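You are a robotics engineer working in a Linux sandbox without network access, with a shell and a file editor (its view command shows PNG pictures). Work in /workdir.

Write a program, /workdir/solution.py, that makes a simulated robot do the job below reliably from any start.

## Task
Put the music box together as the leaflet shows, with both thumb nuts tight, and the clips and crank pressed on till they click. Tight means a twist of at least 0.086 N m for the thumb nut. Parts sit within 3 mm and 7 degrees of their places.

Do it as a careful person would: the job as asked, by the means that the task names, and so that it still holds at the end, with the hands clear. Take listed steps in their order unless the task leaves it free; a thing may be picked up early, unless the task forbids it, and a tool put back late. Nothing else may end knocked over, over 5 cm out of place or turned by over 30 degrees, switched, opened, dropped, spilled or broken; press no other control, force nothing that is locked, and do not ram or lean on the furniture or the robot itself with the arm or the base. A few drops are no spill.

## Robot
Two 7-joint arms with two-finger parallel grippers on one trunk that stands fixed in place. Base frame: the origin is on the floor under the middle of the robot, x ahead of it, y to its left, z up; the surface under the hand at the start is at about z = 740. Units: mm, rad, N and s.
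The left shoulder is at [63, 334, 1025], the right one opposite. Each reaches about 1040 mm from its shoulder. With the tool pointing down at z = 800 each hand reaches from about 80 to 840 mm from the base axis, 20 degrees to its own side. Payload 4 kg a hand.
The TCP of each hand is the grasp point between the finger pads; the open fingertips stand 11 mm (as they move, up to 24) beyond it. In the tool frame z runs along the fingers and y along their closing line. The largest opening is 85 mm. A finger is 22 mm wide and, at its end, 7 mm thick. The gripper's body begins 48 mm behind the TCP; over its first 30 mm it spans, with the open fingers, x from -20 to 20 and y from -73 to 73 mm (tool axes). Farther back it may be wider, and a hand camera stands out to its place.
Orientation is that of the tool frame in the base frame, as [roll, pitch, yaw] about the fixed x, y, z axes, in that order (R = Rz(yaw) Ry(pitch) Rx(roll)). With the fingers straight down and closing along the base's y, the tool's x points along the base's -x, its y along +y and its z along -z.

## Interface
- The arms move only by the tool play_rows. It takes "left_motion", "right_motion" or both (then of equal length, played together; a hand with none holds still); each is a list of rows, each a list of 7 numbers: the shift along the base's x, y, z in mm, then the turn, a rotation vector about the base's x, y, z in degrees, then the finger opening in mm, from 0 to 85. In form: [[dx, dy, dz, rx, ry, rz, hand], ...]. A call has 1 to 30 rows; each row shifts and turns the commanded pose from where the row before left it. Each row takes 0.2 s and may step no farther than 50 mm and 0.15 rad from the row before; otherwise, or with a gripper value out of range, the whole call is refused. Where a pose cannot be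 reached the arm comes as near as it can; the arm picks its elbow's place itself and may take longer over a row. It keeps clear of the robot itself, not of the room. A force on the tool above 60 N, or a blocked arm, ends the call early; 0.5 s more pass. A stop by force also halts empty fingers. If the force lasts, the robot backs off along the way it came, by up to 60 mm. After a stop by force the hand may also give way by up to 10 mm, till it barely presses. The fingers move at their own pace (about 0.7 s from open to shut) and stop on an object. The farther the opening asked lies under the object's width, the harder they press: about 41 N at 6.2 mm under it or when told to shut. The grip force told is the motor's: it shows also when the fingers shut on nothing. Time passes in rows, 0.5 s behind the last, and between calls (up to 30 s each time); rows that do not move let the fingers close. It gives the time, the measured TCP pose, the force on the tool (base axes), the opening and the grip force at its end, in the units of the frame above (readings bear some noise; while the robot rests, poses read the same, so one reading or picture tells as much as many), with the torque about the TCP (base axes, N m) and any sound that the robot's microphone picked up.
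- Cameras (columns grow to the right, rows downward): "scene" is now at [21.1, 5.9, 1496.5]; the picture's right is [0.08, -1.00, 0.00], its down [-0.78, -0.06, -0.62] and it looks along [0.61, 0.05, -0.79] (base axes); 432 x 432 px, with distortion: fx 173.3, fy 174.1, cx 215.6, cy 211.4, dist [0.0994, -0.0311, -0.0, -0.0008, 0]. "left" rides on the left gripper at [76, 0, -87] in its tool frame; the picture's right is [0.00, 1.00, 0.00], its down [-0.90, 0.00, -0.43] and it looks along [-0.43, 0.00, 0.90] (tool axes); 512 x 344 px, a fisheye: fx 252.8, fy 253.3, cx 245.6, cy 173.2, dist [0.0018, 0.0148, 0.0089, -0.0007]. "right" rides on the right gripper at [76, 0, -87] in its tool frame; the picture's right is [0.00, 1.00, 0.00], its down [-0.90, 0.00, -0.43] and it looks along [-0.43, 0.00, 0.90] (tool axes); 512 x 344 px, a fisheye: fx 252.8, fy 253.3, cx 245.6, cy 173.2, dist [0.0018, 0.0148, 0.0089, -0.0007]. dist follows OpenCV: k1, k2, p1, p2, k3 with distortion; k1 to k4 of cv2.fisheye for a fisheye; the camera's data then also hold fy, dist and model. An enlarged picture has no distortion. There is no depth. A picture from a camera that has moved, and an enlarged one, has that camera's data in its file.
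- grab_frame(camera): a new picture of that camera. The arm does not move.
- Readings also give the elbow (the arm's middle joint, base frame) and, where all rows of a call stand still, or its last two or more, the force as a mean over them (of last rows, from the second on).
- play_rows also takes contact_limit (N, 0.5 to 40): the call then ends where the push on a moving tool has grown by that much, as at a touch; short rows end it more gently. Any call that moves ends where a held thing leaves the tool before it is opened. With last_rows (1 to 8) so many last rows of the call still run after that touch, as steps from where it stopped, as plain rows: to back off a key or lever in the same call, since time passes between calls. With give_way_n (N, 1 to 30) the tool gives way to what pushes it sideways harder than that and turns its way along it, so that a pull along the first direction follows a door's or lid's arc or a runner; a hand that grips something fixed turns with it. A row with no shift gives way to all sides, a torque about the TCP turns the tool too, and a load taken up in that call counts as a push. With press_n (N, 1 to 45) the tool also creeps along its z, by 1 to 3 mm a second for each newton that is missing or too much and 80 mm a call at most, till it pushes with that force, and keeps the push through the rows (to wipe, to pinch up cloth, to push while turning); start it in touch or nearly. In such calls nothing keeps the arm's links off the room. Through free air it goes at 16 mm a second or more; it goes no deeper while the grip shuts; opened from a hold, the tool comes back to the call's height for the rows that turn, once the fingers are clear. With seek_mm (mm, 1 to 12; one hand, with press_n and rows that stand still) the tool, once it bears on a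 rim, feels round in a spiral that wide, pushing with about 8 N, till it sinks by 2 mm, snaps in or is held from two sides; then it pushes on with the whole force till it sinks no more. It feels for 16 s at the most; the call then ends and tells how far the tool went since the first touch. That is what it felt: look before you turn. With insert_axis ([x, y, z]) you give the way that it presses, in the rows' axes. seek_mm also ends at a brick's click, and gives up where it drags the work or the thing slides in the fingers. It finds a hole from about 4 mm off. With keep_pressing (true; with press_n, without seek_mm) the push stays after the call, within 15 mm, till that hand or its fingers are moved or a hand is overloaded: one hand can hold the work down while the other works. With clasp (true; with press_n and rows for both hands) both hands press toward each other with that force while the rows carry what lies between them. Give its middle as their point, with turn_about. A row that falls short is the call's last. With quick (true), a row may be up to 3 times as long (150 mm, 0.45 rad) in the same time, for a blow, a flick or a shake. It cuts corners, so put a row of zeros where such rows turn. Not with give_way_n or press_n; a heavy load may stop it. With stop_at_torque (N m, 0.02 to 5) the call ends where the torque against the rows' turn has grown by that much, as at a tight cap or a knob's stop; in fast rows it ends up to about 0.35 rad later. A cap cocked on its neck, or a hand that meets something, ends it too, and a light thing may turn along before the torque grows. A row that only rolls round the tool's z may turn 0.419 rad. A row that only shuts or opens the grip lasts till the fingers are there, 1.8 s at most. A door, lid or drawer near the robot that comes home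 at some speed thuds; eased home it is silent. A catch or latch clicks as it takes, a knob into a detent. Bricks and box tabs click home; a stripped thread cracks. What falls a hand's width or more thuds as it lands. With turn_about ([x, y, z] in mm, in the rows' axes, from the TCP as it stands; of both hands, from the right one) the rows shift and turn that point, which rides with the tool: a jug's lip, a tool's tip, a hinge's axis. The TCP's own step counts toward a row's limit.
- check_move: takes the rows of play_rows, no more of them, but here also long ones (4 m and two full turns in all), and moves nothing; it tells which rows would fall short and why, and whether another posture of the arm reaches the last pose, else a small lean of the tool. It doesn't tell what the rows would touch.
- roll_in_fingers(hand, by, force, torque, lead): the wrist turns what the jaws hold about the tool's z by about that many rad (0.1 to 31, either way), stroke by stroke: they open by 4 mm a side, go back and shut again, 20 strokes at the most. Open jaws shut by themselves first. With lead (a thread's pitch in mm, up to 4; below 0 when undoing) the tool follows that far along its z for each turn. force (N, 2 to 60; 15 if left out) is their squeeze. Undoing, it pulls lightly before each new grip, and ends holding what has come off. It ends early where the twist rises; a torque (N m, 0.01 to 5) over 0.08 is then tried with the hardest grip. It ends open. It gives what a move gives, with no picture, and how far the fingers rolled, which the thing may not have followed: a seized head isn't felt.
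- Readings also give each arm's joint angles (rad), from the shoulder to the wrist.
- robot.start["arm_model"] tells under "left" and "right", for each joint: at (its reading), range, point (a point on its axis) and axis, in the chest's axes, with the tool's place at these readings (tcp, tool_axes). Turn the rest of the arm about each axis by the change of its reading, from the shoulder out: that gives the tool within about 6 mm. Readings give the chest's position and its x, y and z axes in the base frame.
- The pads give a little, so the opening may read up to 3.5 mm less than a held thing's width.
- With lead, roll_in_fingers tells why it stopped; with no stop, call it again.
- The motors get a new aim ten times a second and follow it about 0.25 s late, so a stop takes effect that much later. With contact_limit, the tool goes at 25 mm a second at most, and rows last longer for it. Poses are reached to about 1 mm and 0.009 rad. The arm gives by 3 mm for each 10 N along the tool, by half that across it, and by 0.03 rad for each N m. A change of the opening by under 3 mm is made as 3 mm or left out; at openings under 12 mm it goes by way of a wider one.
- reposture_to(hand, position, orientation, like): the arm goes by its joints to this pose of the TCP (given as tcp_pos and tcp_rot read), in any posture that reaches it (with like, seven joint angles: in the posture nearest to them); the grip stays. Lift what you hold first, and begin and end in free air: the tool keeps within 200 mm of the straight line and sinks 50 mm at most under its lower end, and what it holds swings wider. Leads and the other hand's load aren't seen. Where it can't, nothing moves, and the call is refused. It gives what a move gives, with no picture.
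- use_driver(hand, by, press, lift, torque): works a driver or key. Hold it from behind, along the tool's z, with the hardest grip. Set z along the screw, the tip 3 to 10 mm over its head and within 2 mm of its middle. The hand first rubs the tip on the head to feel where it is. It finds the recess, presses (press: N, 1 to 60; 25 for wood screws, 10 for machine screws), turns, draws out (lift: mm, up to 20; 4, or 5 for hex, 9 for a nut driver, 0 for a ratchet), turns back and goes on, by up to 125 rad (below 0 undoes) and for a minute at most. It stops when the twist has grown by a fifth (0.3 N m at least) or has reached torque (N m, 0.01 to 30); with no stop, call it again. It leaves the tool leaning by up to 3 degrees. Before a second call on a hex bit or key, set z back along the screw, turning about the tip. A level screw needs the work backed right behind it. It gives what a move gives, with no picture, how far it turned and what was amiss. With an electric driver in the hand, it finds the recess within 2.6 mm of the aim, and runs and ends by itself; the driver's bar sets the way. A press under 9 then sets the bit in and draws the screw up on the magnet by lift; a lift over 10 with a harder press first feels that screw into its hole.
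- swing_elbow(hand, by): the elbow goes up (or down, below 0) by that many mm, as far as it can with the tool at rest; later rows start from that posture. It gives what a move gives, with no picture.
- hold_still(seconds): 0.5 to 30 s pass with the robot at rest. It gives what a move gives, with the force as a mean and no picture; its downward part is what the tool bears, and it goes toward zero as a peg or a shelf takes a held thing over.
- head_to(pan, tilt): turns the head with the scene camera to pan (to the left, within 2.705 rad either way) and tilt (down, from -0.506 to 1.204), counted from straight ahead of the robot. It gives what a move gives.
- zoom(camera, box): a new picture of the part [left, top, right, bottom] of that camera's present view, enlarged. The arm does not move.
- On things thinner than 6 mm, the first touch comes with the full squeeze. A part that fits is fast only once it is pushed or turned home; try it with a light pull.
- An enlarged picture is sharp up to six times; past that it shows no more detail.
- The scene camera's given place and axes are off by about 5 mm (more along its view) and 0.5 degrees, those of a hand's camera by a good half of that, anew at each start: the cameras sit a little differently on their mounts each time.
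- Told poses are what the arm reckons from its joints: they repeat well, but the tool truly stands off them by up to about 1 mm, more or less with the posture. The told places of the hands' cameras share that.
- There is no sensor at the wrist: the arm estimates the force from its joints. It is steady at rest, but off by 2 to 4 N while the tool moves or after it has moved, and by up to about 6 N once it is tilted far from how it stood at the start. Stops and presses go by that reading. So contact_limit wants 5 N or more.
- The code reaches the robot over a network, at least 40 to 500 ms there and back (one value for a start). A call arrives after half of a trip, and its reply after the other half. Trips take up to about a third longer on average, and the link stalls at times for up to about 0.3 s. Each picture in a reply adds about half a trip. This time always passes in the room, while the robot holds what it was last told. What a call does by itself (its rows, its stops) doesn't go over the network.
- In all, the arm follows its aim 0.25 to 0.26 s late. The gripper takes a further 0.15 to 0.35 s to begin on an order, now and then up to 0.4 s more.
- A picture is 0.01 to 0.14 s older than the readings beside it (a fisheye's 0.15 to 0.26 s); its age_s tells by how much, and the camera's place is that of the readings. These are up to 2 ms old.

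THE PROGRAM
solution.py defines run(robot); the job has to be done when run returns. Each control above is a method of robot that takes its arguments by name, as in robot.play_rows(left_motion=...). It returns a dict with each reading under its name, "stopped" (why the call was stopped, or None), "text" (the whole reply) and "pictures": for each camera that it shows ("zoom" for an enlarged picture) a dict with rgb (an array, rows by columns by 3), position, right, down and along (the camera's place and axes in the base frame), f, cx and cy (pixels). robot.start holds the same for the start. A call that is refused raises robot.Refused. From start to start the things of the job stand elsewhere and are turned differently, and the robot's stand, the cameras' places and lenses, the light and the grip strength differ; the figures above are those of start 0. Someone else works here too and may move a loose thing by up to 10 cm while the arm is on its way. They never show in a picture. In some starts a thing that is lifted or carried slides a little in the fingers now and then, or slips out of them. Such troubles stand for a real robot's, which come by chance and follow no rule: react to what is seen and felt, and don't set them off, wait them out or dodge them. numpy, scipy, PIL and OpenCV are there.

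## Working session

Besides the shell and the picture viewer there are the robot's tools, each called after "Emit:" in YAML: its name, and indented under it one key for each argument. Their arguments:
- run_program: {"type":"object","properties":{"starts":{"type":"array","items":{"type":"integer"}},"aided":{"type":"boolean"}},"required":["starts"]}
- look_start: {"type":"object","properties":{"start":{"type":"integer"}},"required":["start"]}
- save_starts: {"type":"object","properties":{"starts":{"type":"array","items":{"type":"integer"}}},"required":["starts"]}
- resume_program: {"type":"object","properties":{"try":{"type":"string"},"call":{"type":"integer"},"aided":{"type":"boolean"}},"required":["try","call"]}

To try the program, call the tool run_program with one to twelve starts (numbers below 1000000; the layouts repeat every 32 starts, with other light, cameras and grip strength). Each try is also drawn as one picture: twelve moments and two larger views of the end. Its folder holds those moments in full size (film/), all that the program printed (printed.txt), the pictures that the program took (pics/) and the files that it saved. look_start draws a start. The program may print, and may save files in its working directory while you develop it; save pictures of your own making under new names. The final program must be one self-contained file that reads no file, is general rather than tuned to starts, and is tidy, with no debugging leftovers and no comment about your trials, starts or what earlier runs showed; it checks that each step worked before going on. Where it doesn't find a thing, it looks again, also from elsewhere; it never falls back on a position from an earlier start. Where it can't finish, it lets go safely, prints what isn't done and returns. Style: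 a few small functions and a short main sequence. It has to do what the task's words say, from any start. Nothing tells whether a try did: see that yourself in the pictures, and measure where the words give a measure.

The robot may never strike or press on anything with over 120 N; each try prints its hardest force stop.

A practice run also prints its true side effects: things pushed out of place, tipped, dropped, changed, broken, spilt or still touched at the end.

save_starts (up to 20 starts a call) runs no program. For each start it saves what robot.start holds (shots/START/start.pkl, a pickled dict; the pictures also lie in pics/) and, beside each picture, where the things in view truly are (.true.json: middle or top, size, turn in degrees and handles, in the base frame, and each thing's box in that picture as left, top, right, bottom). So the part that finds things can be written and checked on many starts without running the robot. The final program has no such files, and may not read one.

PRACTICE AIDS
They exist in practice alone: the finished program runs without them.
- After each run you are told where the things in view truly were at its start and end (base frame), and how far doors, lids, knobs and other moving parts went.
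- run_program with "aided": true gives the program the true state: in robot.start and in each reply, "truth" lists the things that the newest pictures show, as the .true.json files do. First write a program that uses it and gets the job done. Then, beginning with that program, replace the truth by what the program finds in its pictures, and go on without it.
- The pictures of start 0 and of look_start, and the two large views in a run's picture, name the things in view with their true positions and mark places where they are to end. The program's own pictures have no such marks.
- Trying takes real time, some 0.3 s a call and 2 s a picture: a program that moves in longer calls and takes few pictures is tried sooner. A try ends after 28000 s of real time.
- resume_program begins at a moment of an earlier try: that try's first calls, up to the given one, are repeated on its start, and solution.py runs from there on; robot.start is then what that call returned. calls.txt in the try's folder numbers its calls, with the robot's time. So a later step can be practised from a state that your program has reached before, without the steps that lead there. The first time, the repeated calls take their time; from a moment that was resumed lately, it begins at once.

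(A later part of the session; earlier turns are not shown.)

```bash
cd /workdir && ls runs | tail -20 && ls runs/046_start99 | head -100
```

```text
042_start93
042_start94
042_start95
042_start96
042_start97
043_start92
044_start92
045_start92
046_start100
046_start101
046_start102
046_start103
046_start104
046_start105
046_start106
046_start107
046_start114
046_start121
046_start98
046_start99
calls.txt
d001.jpg
d002.jpg
d003.jpg
d004.jpg
d005.jpg
d006.jpg
d007.jpg
d008.jpg
d009.jpg
d010.jpg
d011.jpg
d012.jpg
d013.jpg
d014.jpg
d015.jpg
d016.jpg
d017.jpg
d018.jpg
d019.jpg
d020.jpg
d021.jpg
d022.jpg
d023.jpg
d024.jpg
d025.jpg
d026.jpg
d027.jpg
d028.jpg
d029.jpg
d030.jpg
d031.jpg
d032.jpg
d033.jpg
d034.jpg
d035.jpg
d036.jpg
d037.jpg
d038.jpg
d039.jpg
d040.jpg
d041.jpg
d042.jpg
d043.jpg
d044.jpg
d045.jpg
d046.jpg
d047.jpg
d048.jpg
d049.jpg
d050.jpg
d051.jpg
d052.jpg
d053.jpg
d054.jpg
d055.jpg
d056.jpg
d057.jpg
d058.jpg
d059.jpg
d060.jpg
d061.jpg
d062.jpg
d063.jpg
d064.jpg
d065.jpg
d066.jpg
d067.jpg
d068.jpg
d069.jpg
d070.jpg
d071.jpg
d072.jpg
d073.jpg
d074.jpg
d075.jpg
d076.jpg
d077.jpg
d078.jpg
d079.jpg
d080.jpg
d081.jpg
d082.jpg
d083.jpg
d084.jpg
d085.jpg
d086.jpg
d087.jpg
d088.jpg
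d089.jpg
d090.jpg
d091.jpg
d092.jpg
d093.jpg
d094.jpg
d095.jpg
d096.jpg
d097.jpg
d098.jpg
d099.jpg
```

```bash
cd /workdir && cat src/70_skills.py
```

```text
# ---------------------------------------------------------------- taking and carrying

HOVER = 45
GIVE = 0.15     # how far the arm gives for each newton
PITCH = 1.0     # of the studs' thread
TIGHT = 0.18    # N m, with a margin over what the task asks for


@dataclass(eq=False)
class Hold:
    """A part in a hand."""
    arm: Arm
    part: Part
    grasp: np.ndarray   # the tool's pose in the part's frame
    width: float
    fast: bool = False  # whether the part needs no more than to sit in its seat

    def load(self):
        cloud = self.part.kind.shape.cloud
        return apply(inv(self.grasp), cloud[::len(cloud) // 400 + 1])

    def holds(self):
        """Whether the part is still between the fingers; notes where that puts it."""
        self.part.pose = self.arm.pose @ inv(self.grasp)
        return self.arm.read('finger_gap') > 2 and self.arm.read('grip_force') > 10


def look(bench):
    """Measures how the held part sits in the fingers."""
    hold, kind = bench.hold, bench.hold.part.kind
    if not hold.holds():
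        raise Trouble(f'the {kind.name} is not in the fingers')
    view, = behind([hold.arm.picture(hold.part.middle, kind.shape.radius + 4)], bench.screens(1, hold.part))
    pose, score = in_hand(kind, inv(hold.grasp), view.within(view.tool))
    if score < 0.5:
        raise Trouble(f'the {kind.name} sits badly in the fingers')
    hold.grasp = inv(pose)


def grip(bench, part, arm, grasp, width):
    """Comes down on a part, looks once more and shuts the fingers on it."""
    kind, terrain, tool = part.kind, Terrain(bench.things(part)), part.pose @ grasp
    play = min((7, 5, PLAY), key=lambda play: min(terrain.crowding(raised(tool, [1]), width, play)[0], 10 * play) - play / 100)
    bench.travel(arm, backed(tool, HOVER), width + 2 * play)
    views = behind([arm.picture(part.middle, kind.shape.radius + 8)], bench.screens(-2, part))
    pose, score = match(kind.shape, part.pose, views, (2, 2, 2, 2, 2, 0.8), fine=0.5)
    if score < 0.55 and (not bench.doubt(part) or score < 0.35):
        raise Trouble(f'the {kind.name} is no longer where it was')
    part.pose, part.measured = kind.like(pose, part.pose), False
    arm.glide(backed(part.pose @ grasp, 30))
    if arm.feel(part.pose @ grasp) > 3:
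        raise Blocked(f'the fingers do not get down round the {kind.name}')
    arm.set_gap(0)
    if abs(arm.read('finger_gap') - width) > 4:
        arm.set_gap(max(width, arm.read('finger_gap')) + 2 * PLAY)
        raise Trouble(f'the fingers missed the {kind.name}')
    bench.hold = Hold(arm, part, inv(part.pose) @ arm.pose, width)


def lift(arm):
    arm.feel(backed(arm.pose, 30), 15)


def pick_up(bench):
    """Lifts the gripped part, aslant if it lies on the table under an overhang, and measures how it is held."""
    hold = bench.hold
    shifts = np.multiply.outer((0, 12, 24) if hold.part.middle[2] < 35 else [0], spins(8)[:, :3, 0]).reshape(-1, 3)
    tools = frame(shifts) @ backed(hold.arm.pose, 30)
    room = Terrain(bench.things(hold.part)).room(tools, np.vstack([*hand_points(hold.width, 0), hold.load()]), 2)
    hold.arm.feel(tools[np.argmax(np.minimum(room, 0))], 15)
    look(bench)


def let_go(bench):
    """Opens the fingers, if they hold something, and lifts them clear."""
    hold, bench.hold = bench.hold, None
    if hold:
        hold.holds()
        hold.arm.set_gap(max(hold.width + 2 * PLAY, hold.arm.read('finger_gap') + 3))
        lift(hold.arm)


def set_down(bench, rest):
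    hold = bench.hold
    bench.travel(hold.arm, raised(rest, 30) @ hold.grasp)
    with suppress(Trouble):
        look(bench)
        hold.arm.glide(raised(rest, 20) @ hold.grasp)
    hold.arm.feel(raised(rest, -2) @ hold.grasp)
    let_go(bench)


def unload(bench):
    """Sets the held part down on a free place, or takes note that it has fallen."""
    hold, arm, part = bench.hold, bench.hold.arm, bench.hold.part
    terrain = Terrain(bench.things(part))
    if hold.holds():
        rests = (rests_for(part.kind, terrain, part.pose)[:, None] @ part.kind.twins).reshape(-1, 4, 4)
        tools, bench.offered = raised(rests, 3) @ hold.grasp, None
        cost = np.minimum(terrain.effort(arm, tools, hold.width), 10 + arm.strain(tools) + tools[:, 2, 2])
        set_down(bench, rests[np.argmin(cost)])
    else:
        bench.hold, part.pose = None, raised(part.pose, -terrain.room(part.pose, part.kind.shape.cloud, 0))


def draw_out(bench, part):
    """Draws a part, under the shut fingertips, away from what hems it in. If even that can't be, it is sought anew."""
    terrain, cloud = Terrain(bench.things(part)), apply(part.pose, part.kind.shape.cloud)
    ways, level = 35 * spins(16)[:, :3, 0], min(terrain.room(frame(), cloud, 0), 0)
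    blocked = sum(terrain.room(frame(share * ways), cloud, 0) < level - 2 for share in (0.3, 0.6, 1))
    room = sum(np.minimum(terrain.room(frame(ways), cloud, margin), 0) for margin in (12, 26, 40))
    way = ways[np.argmax(room - 300 * blocked - norm((part.middle + ways + 120 * X) * (1, 0.3, 0)) / 3)]
    top = cloud[np.argmax(cloud[:, 2] - norm(cloud - part.middle - way / 20) / 4)]
    arm, tools = bench.nearest_arm(top), touches(top, -Z)
    cost = sum(terrain.effort(arm, frame(shift) @ tools, 0, 0) for shift in (O, way))
    if cost.min() == np.inf:
        return bench.lose(part)
    bench.travel(arm, raised(tools[np.argmin(cost)], 12))
    arm.feel(raised(arm.pose, -15))
    arm.press(-Z, 8, way)
    part.pose = frame(way) @ part.pose


def recover(bench, mishap):
    """Gets the hands empty and off the work after a mishap. What lies round a blocked hand may have been moved."""
    for arm in bench.busy:
        if isinstance(mishap, Blocked):
            arm.shunned.append(arm.pose)
            for part in bench.parts:
                part.measured &= part.fitted or norm((part.middle - arm.pose[:3, 3])[:2]) > part.kind.shape.radius + 180
        lift(arm)
    if bench.hold:
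        unload(bench)
    if any(part.measured for part in bench.parts):
        bench.find_case()


# ---------------------------------------------------------------- fitting

@dataclass(eq=False)
class Seat:
    """Where on the case a part belongs."""
    kind: Kind
    pose: np.ndarray
    inward: np.ndarray      # the way that the part goes in
    depth: float            # how far out it first meets its seat
    short: float            # how far out the hand that brings it leaves off
    fasten: object          # what does the rest
    button: tuple = None    # the point of the part that is pushed on
    asides: tuple = ()      # how far aside further tries are aimed, if it is not to feel round for its way in
    sights: tuple = ()      # points of the case to look at as well, where the seat alone does not show how it stands
    spins: tuple = (0,)     # by how many degrees it may be turned about its z
    slack: float = 2.2      # by how much it may seem to stop short, or go too far, when it is in
    limits: tuple = (0.5, 4.5, 6)   # the least score, the most mm aside and degrees askew with which it looks home

    def out(self, distance):
        return frame(np.multiply.outer(distance, -self.inward))

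    def goals(self, distance):
        return self.out(distance) @ self.pose @ turn(Z, self.spins)

    def unfit(self, grasps):
        """The cost of grasps for this seat: a nut has to lie on the tool's axis and stand out of the fingers."""
        if self.kind is not NUT:
            return 0
        middle = inv(grasps)[..., :3, 3]
        return (beyond(norm(middle[..., :2]), 0, 2.2) + beyond(norm(grasps[..., :2, 2]), 0, 0.09)
                + beyond(tip_of(22) - middle[..., 2], 5, 7.2))

    def costs(self, bench, terrain):
        """How hard it is to bring the part in, for each goal, arm and grasp."""
        cost = np.mean([[efforts(bench.arms, terrain, self.kind, bench.case @ goal) for goal in self.goals(distance)]
                        for distance in (self.short, self.depth + 12)], 0).min(1) + self.unfit(grasps_of(self.kind)[0])
        cost[:, [arm.outward * self.inward[1] > 0 for arm in bench.arms]] = np.inf
        return cost + (np.array(self.spins)[:, None, None] / 40) ** 2


@contextmanager
def steadied(bench, worker):
    """Meanwhile the other hand holds the case down, by the clip on its own side."""
    arm, = (arm for arm in bench.arms if arm is not worker)
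    terrain = Terrain([*bench.things(), (HAND, worker.pose)])
    tools = touches(apply(bench.case, np.array([*POSTS[arm.outward < 0], 85.5])), -Z)
    tools = tools[arm.outward * tools[:, 1, 2] < -0.45]
    tool = tools[np.argmin(terrain.effort(arm, raised(tools, 8), 0, 0))]
    arm.set_gap(0)
    bench.fixtures.append((HAND, tool))
    try:
        arm.glide(*route(arm, terrain, raised(tool, 8)))
        arm.feel(raised(tool, -3))
        arm.press(-Z, 40)
        arm.press(-Z, 40, GIVE * arm.force * (1, 1, 0), keep_pressing=True)
        yield
    finally:
        bench.fixtures.pop()
        arm.glide(raised(arm.pose, 30), pace=8)
        arm.glide(frame((0, 150 * arm.outward, 80)) @ arm.pose)
        arm.go_home()


def line_up(bench, seat, end):
    """Brings the held part by sight to 3 mm before its seat, on its way to a pose on the case."""
    hold, arm = bench.hold, bench.hold.arm
    look(bench)
    if seat.unfit(hold.grasp) == np.inf:
        raise Trouble(f'the {seat.kind.name} has slid in the fingers')
    sights = [(end[:3, 3], 110), *((np.array(point), 45) for point in seat.sights)]
    case = bench.sight_case([arm.picture(apply(bench.case, point), radius) for point, radius in sights])
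    start = case @ seat.out(seat.depth - seat.short + 3) @ end @ hold.grasp
    if norm((start - arm.pose)[:3, 3]) > 20:
        bench.travel(arm, seat.out(9) @ start)
    arm.glide(start, pace=8)


def corner_first(hold):
    """Puts a corner of the lined-up drawer into the mouth, lays it into the mouth's own corner and straightens up there."""
    arm, corner = hold.arm, inv(hold.grasp) @ frame((66, 27, 22))
    start = arm.pose @ corner

    def tool(ahead, aside, cant):
        return start @ frame((ahead, aside, aside)) @ turn(Z, -4 * cant) @ turn(Y, 7 * cant) @ inv(corner)

    arm.glide(tool(0, -3, 1), pace=8)
    ahead = 9 - arm.feel(tool(9, -3, 1))
    arm.play(tool(ahead, 3.5, 1), tool(ahead, 3.5, 0), tool(11, 3, 0), tool(17, 0, 0), pace=1.2, contact_limit=16)


def feel_in(bench, seat):
    """Feels the lined-up part into its seat, or draws it back again; tells whether it is in."""
    hold, arm = bench.hold, bench.hold.arm
    start, inward, way = arm.pose, bench.case[:3, :3] @ seat.inward, seat.depth - seat.short + 3

    def gone():
        return dot((arm.pose - start)[:3, 3], inward)

    if seat.kind is DRAWER:
        corner_first(hold)
    arm.play(frame((way + seat.slack - 1.2) * inward) @ start, pace=2, pause=2, contact_limit=7)
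    for force in (10, 14):
        if gone() < way - seat.slack and hold.holds() and not seat.asides:
            arm.press(inward, force, seek_mm=2.5)
        elif 7 < gone() < way - seat.slack:
            arm.feel(frame((way - gone()) * inward) @ arm.pose, force)
    inside = hold.holds() and gone() > way - seat.slack and norm(np.cross((arm.pose - start)[:3, 3], inward)) < 5.5
    if not inside or gone() > way + seat.slack:
        arm.glide(frame(((way if inside else -2) - gone()) * inward) @ arm.pose, pace=4)
    return inside


def insert(bench, seat, end):
    line_up(bench, seat, end)
    for aside in (O, *(seat.asides or (O, O))):
        line_up(bench, seat, frame(aside) @ end)
        if feel_in(bench, seat):
            return
    raise Trouble(f'the {seat.kind.name} does not go in')


def bear_on(arm, inward, forces):
    """Presses harder and harder till something clicks, and eases off. The last newtons come from the arm's own give."""
    for force in itertools.takewhile(lambda _: not arm.link.clicked, forces):
        arm.press(inward, min(force, 45))
        if force > 45 and not arm.link.clicked:
            arm.play(frame(2 * GIVE * (force - 45) * inward) @ arm.pose, pace=0.5, pause=3)
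    arm.press(inward, 4)


def push(bench, seat, hold, forces):
    """Pushes on a part with the shut fingers, pointing along the push as far as may be: the wrist is weak across it."""
    arm, inward, terrain = hold.arm, bench.case[:3, :3] @ seat.inward, Terrain(bench.things())
    here, home = (apply(pose, np.array(seat.button)) for pose in (hold.part.pose, bench.case @ seat.pose))
    tools, out = touches(home, inward), max(dot(home - here, inward), 2.5)
    cost = sum(terrain.effort(arm, frame(-(out + gap) * inward) @ tools, 0, 0) for gap in (5, 10))
    across = max(forces) * norm(np.cross(tools[:, :3, 2], inward))
    tool = tools[np.argmin(cost + 6 * beyond(across, 0, 55) + apart(tools, arm.pose) / 150)]
    bench.travel(arm, frame(-(out + 10) * inward) @ tool)
    if arm.feel(frame(6 * inward) @ tool) > 2.5:
        bear_on(arm, inward, forces)
    arm.glide(frame(-20 * inward) @ arm.pose, pace=6)


def leave(bench, seat, hold):
    """For parts that their weight keeps in place."""
    if not bench.hold:
        bench.offered = None
        raise Trouble(f'the {seat.kind.name} does not sit right')
    let_go(bench)


def tap_down(bench, seat, hold):
    """The comb may cock on the studs as it drops, so it gets a light push between them."""
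    leave(bench, seat, hold)
    push(bench, seat, hold, [10])


def lay_in(bench, seat, hold):
    """A cylinder that has tipped in the fingers has a collar on top of a post, and is first slid toward its low end."""
    if bench.hold:
        with suppress(Trouble):
            look(bench)
        axle = (hold.arm.pose @ inv(hold.grasp))[:3, 1]
        if abs(axle[2]) > 0.025:
            hold.arm.feel(frame(-2 * np.sign(axle[2]) * axle) @ hold.arm.pose)
    leave(bench, seat, hold)


def push_on(bench, seat, hold):
    """Lets a part go and pushes it on with the fingertips till it clicks."""
    let_go(bench)
    if not bench.link.clicked:
        push(bench, seat, hold, (20, 33, 45, 52))


def press_on(bench, seat, hold):
    """The same, after a first try in the grip, with less force than would make the fingers slide."""
    if bench.hold:
        bear_on(hold.arm, bench.case[:3, :3] @ seat.inward, (16, 24))
    push_on(bench, seat, hold)


def slide_home(bench, seat, hold):
    forces = [12] if bench.hold else [25]
    let_go(bench)
    push(bench, seat, hold, forces)


def screw_down(bench, seat, hold):
    """Turns a nut down its stud till it is tight, after backing it off if this is not the first go."""
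    def tighten():
        stops = (roll(by=20, lead=PITCH, torque=TIGHT)['stopped'] for _ in range(3))
        return 'torque' in next(filter(None, stops), '')

    roll = partial(bench.link.call, 'roll_in_fingers', hand=hold.arm.name)
    if not bench.hold:
        grip(bench, hold.part, hold.arm, hold.grasp, hold.width)
        roll(by=-8, lead=-PITCH, force=40)
    hold.fast = tighten() and tighten()     # the twist reads unsteadily, so one stop alone may come early
    let_go(bench)


def sits_home(bench, seat, hold):
    """Looks, from a second side if in doubt, whether a part is all the way in its seat."""
    arm, part, kind, cloud = hold.arm, hold.part, seat.kind, apply(seat.pose, seat.kind.shape.cloud)
    point, (least, aside, askew) = apply(bench.case, cloud[~CASE.contains(cloud)].mean(0)), seat.limits
    for doubt in (np.full(3, 2), 2 + np.abs(seat.inward) * seat.depth / 3):
        views = bench.hand_pictures(point, max(kind.shape.radius + 14, 55), part, arm)
        case = bench.sight_case([*views, arm.picture(apply(bench.case, 45 * Z), 130)])
        home = kind.like(case @ seat.pose, part.pose)
        pose, score = match(kind.shape, home, behind(views, bench.screens(-1, part)), (3, 3, 3, *doubt), fine=0.5)
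        part.pose = kind.like(pose, home) if score > least else home
        shift = (part.pose - home)[:3, 3] @ case[:3, :3]
        out = -dot(shift, seat.inward) if score > least and norm(np.cross(shift, seat.inward)) < aside else np.inf
        if out < 2.5 and apart(part.pose, home) < askew:
            return True
        bench.poor_eyes.append(views[0].eye)
    if out > seat.depth - 2:
        bench.offered = None
        raise Trouble(f'the {kind.name} is not in its seat')
    return False


def secure(bench, seat, hold, end=None):
    """Puts a part in, if it is still held, and fastens it; the case is held down against a push from the side."""
    with nullcontext() if seat.inward[2] else steadied(bench, hold.arm):
        bench.link.clicked = False
        if bench.hold:
            insert(bench, seat, end)
        seat.fasten(bench, seat, hold)


def mount(bench, seat, end):
    """Brings the held part to a pose on the case, and fastens it."""
    hold, arm = bench.hold, bench.hold.arm
    bench.travel(arm, raised(bench.case @ end, 105 - apply(end, seat.kind.shape.cloud)[:, 2].min()) @ hold.grasp)
    bench.offered, bench.link.clicked, hold.fast = hold, False, seat.kind not in (CLIP, CRANK, NUT)
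    look(bench)
    bench.sight_case([arm.picture(apply(bench.case, end[:3, 3]), 150)])
    bench.travel(arm, bench.case @ seat.out(seat.depth - seat.short + 12) @ end @ hold.grasp)
    secure(bench, seat, hold, end)


def finish(bench, seat):
    """Works on the part in a seat till it is heard or seen to be home."""
    hold = bench.offered
    for tries in itertools.count():
        home = bench.link.clicked or sits_home(bench, seat, hold)
        if tries == 2 or bench.link.clicked or home and hold.fast:
            break
        bench.clear()
        secure(bench, seat, hold)
    if not home:
        raise Stuck(f'the {seat.kind.name} does not go home')
    if not bench.link.clicked and not hold.fast:
        print(f'The {seat.kind.name} looks home, but has given no sign that it is fast.')
    bench.offered, hold.part.pose, hold.part.measured, hold.part.fitted = None, bench.case @ seat.pose, True, True
    return hold


def choose(bench, seat):
    """The loose part that lies on the case or else is easiest to bring to a seat, and its next move."""
    loose, options = [part for part in bench.parts if part.kind is seat.kind and not part.fitted], []
    if not loose:
        raise Trouble(f'the {seat.kind.name} is nowhere to be seen')
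    for part in [part for part in loose if part.middle[2] > 40] or loose:
        terrain, goals = Terrain(bench.things(part)), bench.case @ seat.goals(seat.short)
        options.append((part, plan(bench.arms, terrain, seat.kind, part.pose, goals, seat.costs(bench, terrain))))
    part, move = min(options, key=lambda option: option[1].cost)
    if move.cost == np.inf:
        if bench.doubt(part):
            draw_out(bench, part)
        raise Trouble(f'no hand can get at the {seat.kind.name} as it lies')
    return part, move


def fill(bench, seat):
    """Takes a part to a seat, by way of rests if it has to be turned over or change hands, and mounts it."""
    for _ in range(7):
        if bench.offered:
            return finish(bench, seat)
        for kind in KIT:
            bench.locate(kind)
        part, move = choose(bench, seat)
        grip(bench, part, move.arm, move.grasp, move.width)
        pick_up(bench)
        if move.last:
            mount(bench, seat, inv(bench.case) @ move.end)
        else:
            set_down(bench, move.end)
    raise Trouble(f'the {seat.kind.name} does not come to lie well')


# ---------------------------------------------------------------- the job

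SEATS = [   # in the leaflet's order
    Seat(CYLINDER, frame((18, -6, 70)), -Z, 10, 0, lay_in, slack=7),
    *(Seat(CLIP, frame((*post, 68.5)), -Z, 7.5, 2.5, press_on, button=(0, 0, 17),
           asides=tuple(np.outer((-1, 1, 0, -2, 2, 0), 0.6 * X)), limits=(0.5, 2, 6)) for post in POSTS),
    Seat(FLYWHEEL, frame((*BUSH, 46)), -Z, 16, 0, leave),
    Seat(BLOCK, frame((-34, -8, 56)), -Z, 36, 0, leave, limits=(0.5, 4.5, 3)),
    Seat(COMB, frame((-34, -8, 66)), -Z, 16, 5, tap_down, button=(0, 0, 6), limits=(0.5, 4.5, 3)),
    *(Seat(NUT, frame((*stud, 79.5)), -Z, 10, 6, screw_down) for stud in STUDS),
    Seat(DRAWER, frame((-68, 0, 10.4)), X, 66, 31, slide_home, button=(-18.2, 0, 12),
         asides=(Z, Z - Y, Z + Y, -Z), sights=((-55, 95, 42), (-55, -95, 42))),
    Seat(CRANK, frame((18, -112.5, 69.7), np.column_stack([-Z, X, -Y])), Y, 12.5, 2.5, push_on, button=(0, 0, 17.2),
         asides=tuple(-1.5 * turn(Y, (30, -30, 90, -90, 150, -150))[:, :3, 2]), spins=(0, -15, 15, -30, 30)),
    Seat(COVER, frame(39 * Z), -Z, 50, 0, leave, slack=4, limits=(0.7, 4.5, 1.6))]


def insist(bench, step, *arguments):
    """Does a step; after a mishap it frees the hands and begins that step again."""
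    mishap, bench.poor_eyes, bench.doubts = None, [], []
    for arm in bench.arms:
        arm.shunned = []
    for _ in range(10):
        try:
            if mishap:
                print(f'Trying again: {mishap}.')
                recover(bench, mishap)
            return step(bench, *arguments)
        except Stuck:
            raise
        except Trouble as trouble:
            mishap = trouble
    raise mishap


def survey(bench):
    """Finds the kit, and measures where each of its parts lies."""
    insist(bench, Bench.find_board)
    bench.sort_out(bench.head_pictures(), 0.53)
    for arm in bench.arms:
        insist(bench, Bench.align, arm)
    for kind in KIT:
        insist(bench, Bench.locate, kind)


def press_again(bench, done):
    """After something has popped off: presses on what has clicked before, and strikes off what has left its seat."""
    bench.link.popped = False
    for seat in [seat for seat in done if seat.kind in (CLIP, CRANK)]:
        try:
            sits_home(bench, seat, done[seat])
            bench.clear()
            secure(bench, seat, done[seat])
        except Trouble:
            part = done.pop(seat).part
            part.fitted = part.measured = False


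def run(robot):
    bench, done = Bench(robot), {}
    try:
        survey(bench)
        while seat := next((seat for seat in SEATS if seat not in done), None):
            done[seat] = insist(bench, fill, seat)
            if bench.link.popped:
                press_again(bench, done)
        print('The music box is put together.')
    except Trouble as trouble:
        print(f'Stopped: {trouble}. Not fitted: {", ".join(seat.kind.name for seat in SEATS if seat not in done)}.')
        with suppress(Trouble):
            recover(bench, trouble)
    with suppress(Trouble):
        let_go(bench)
        bench.clear()
```

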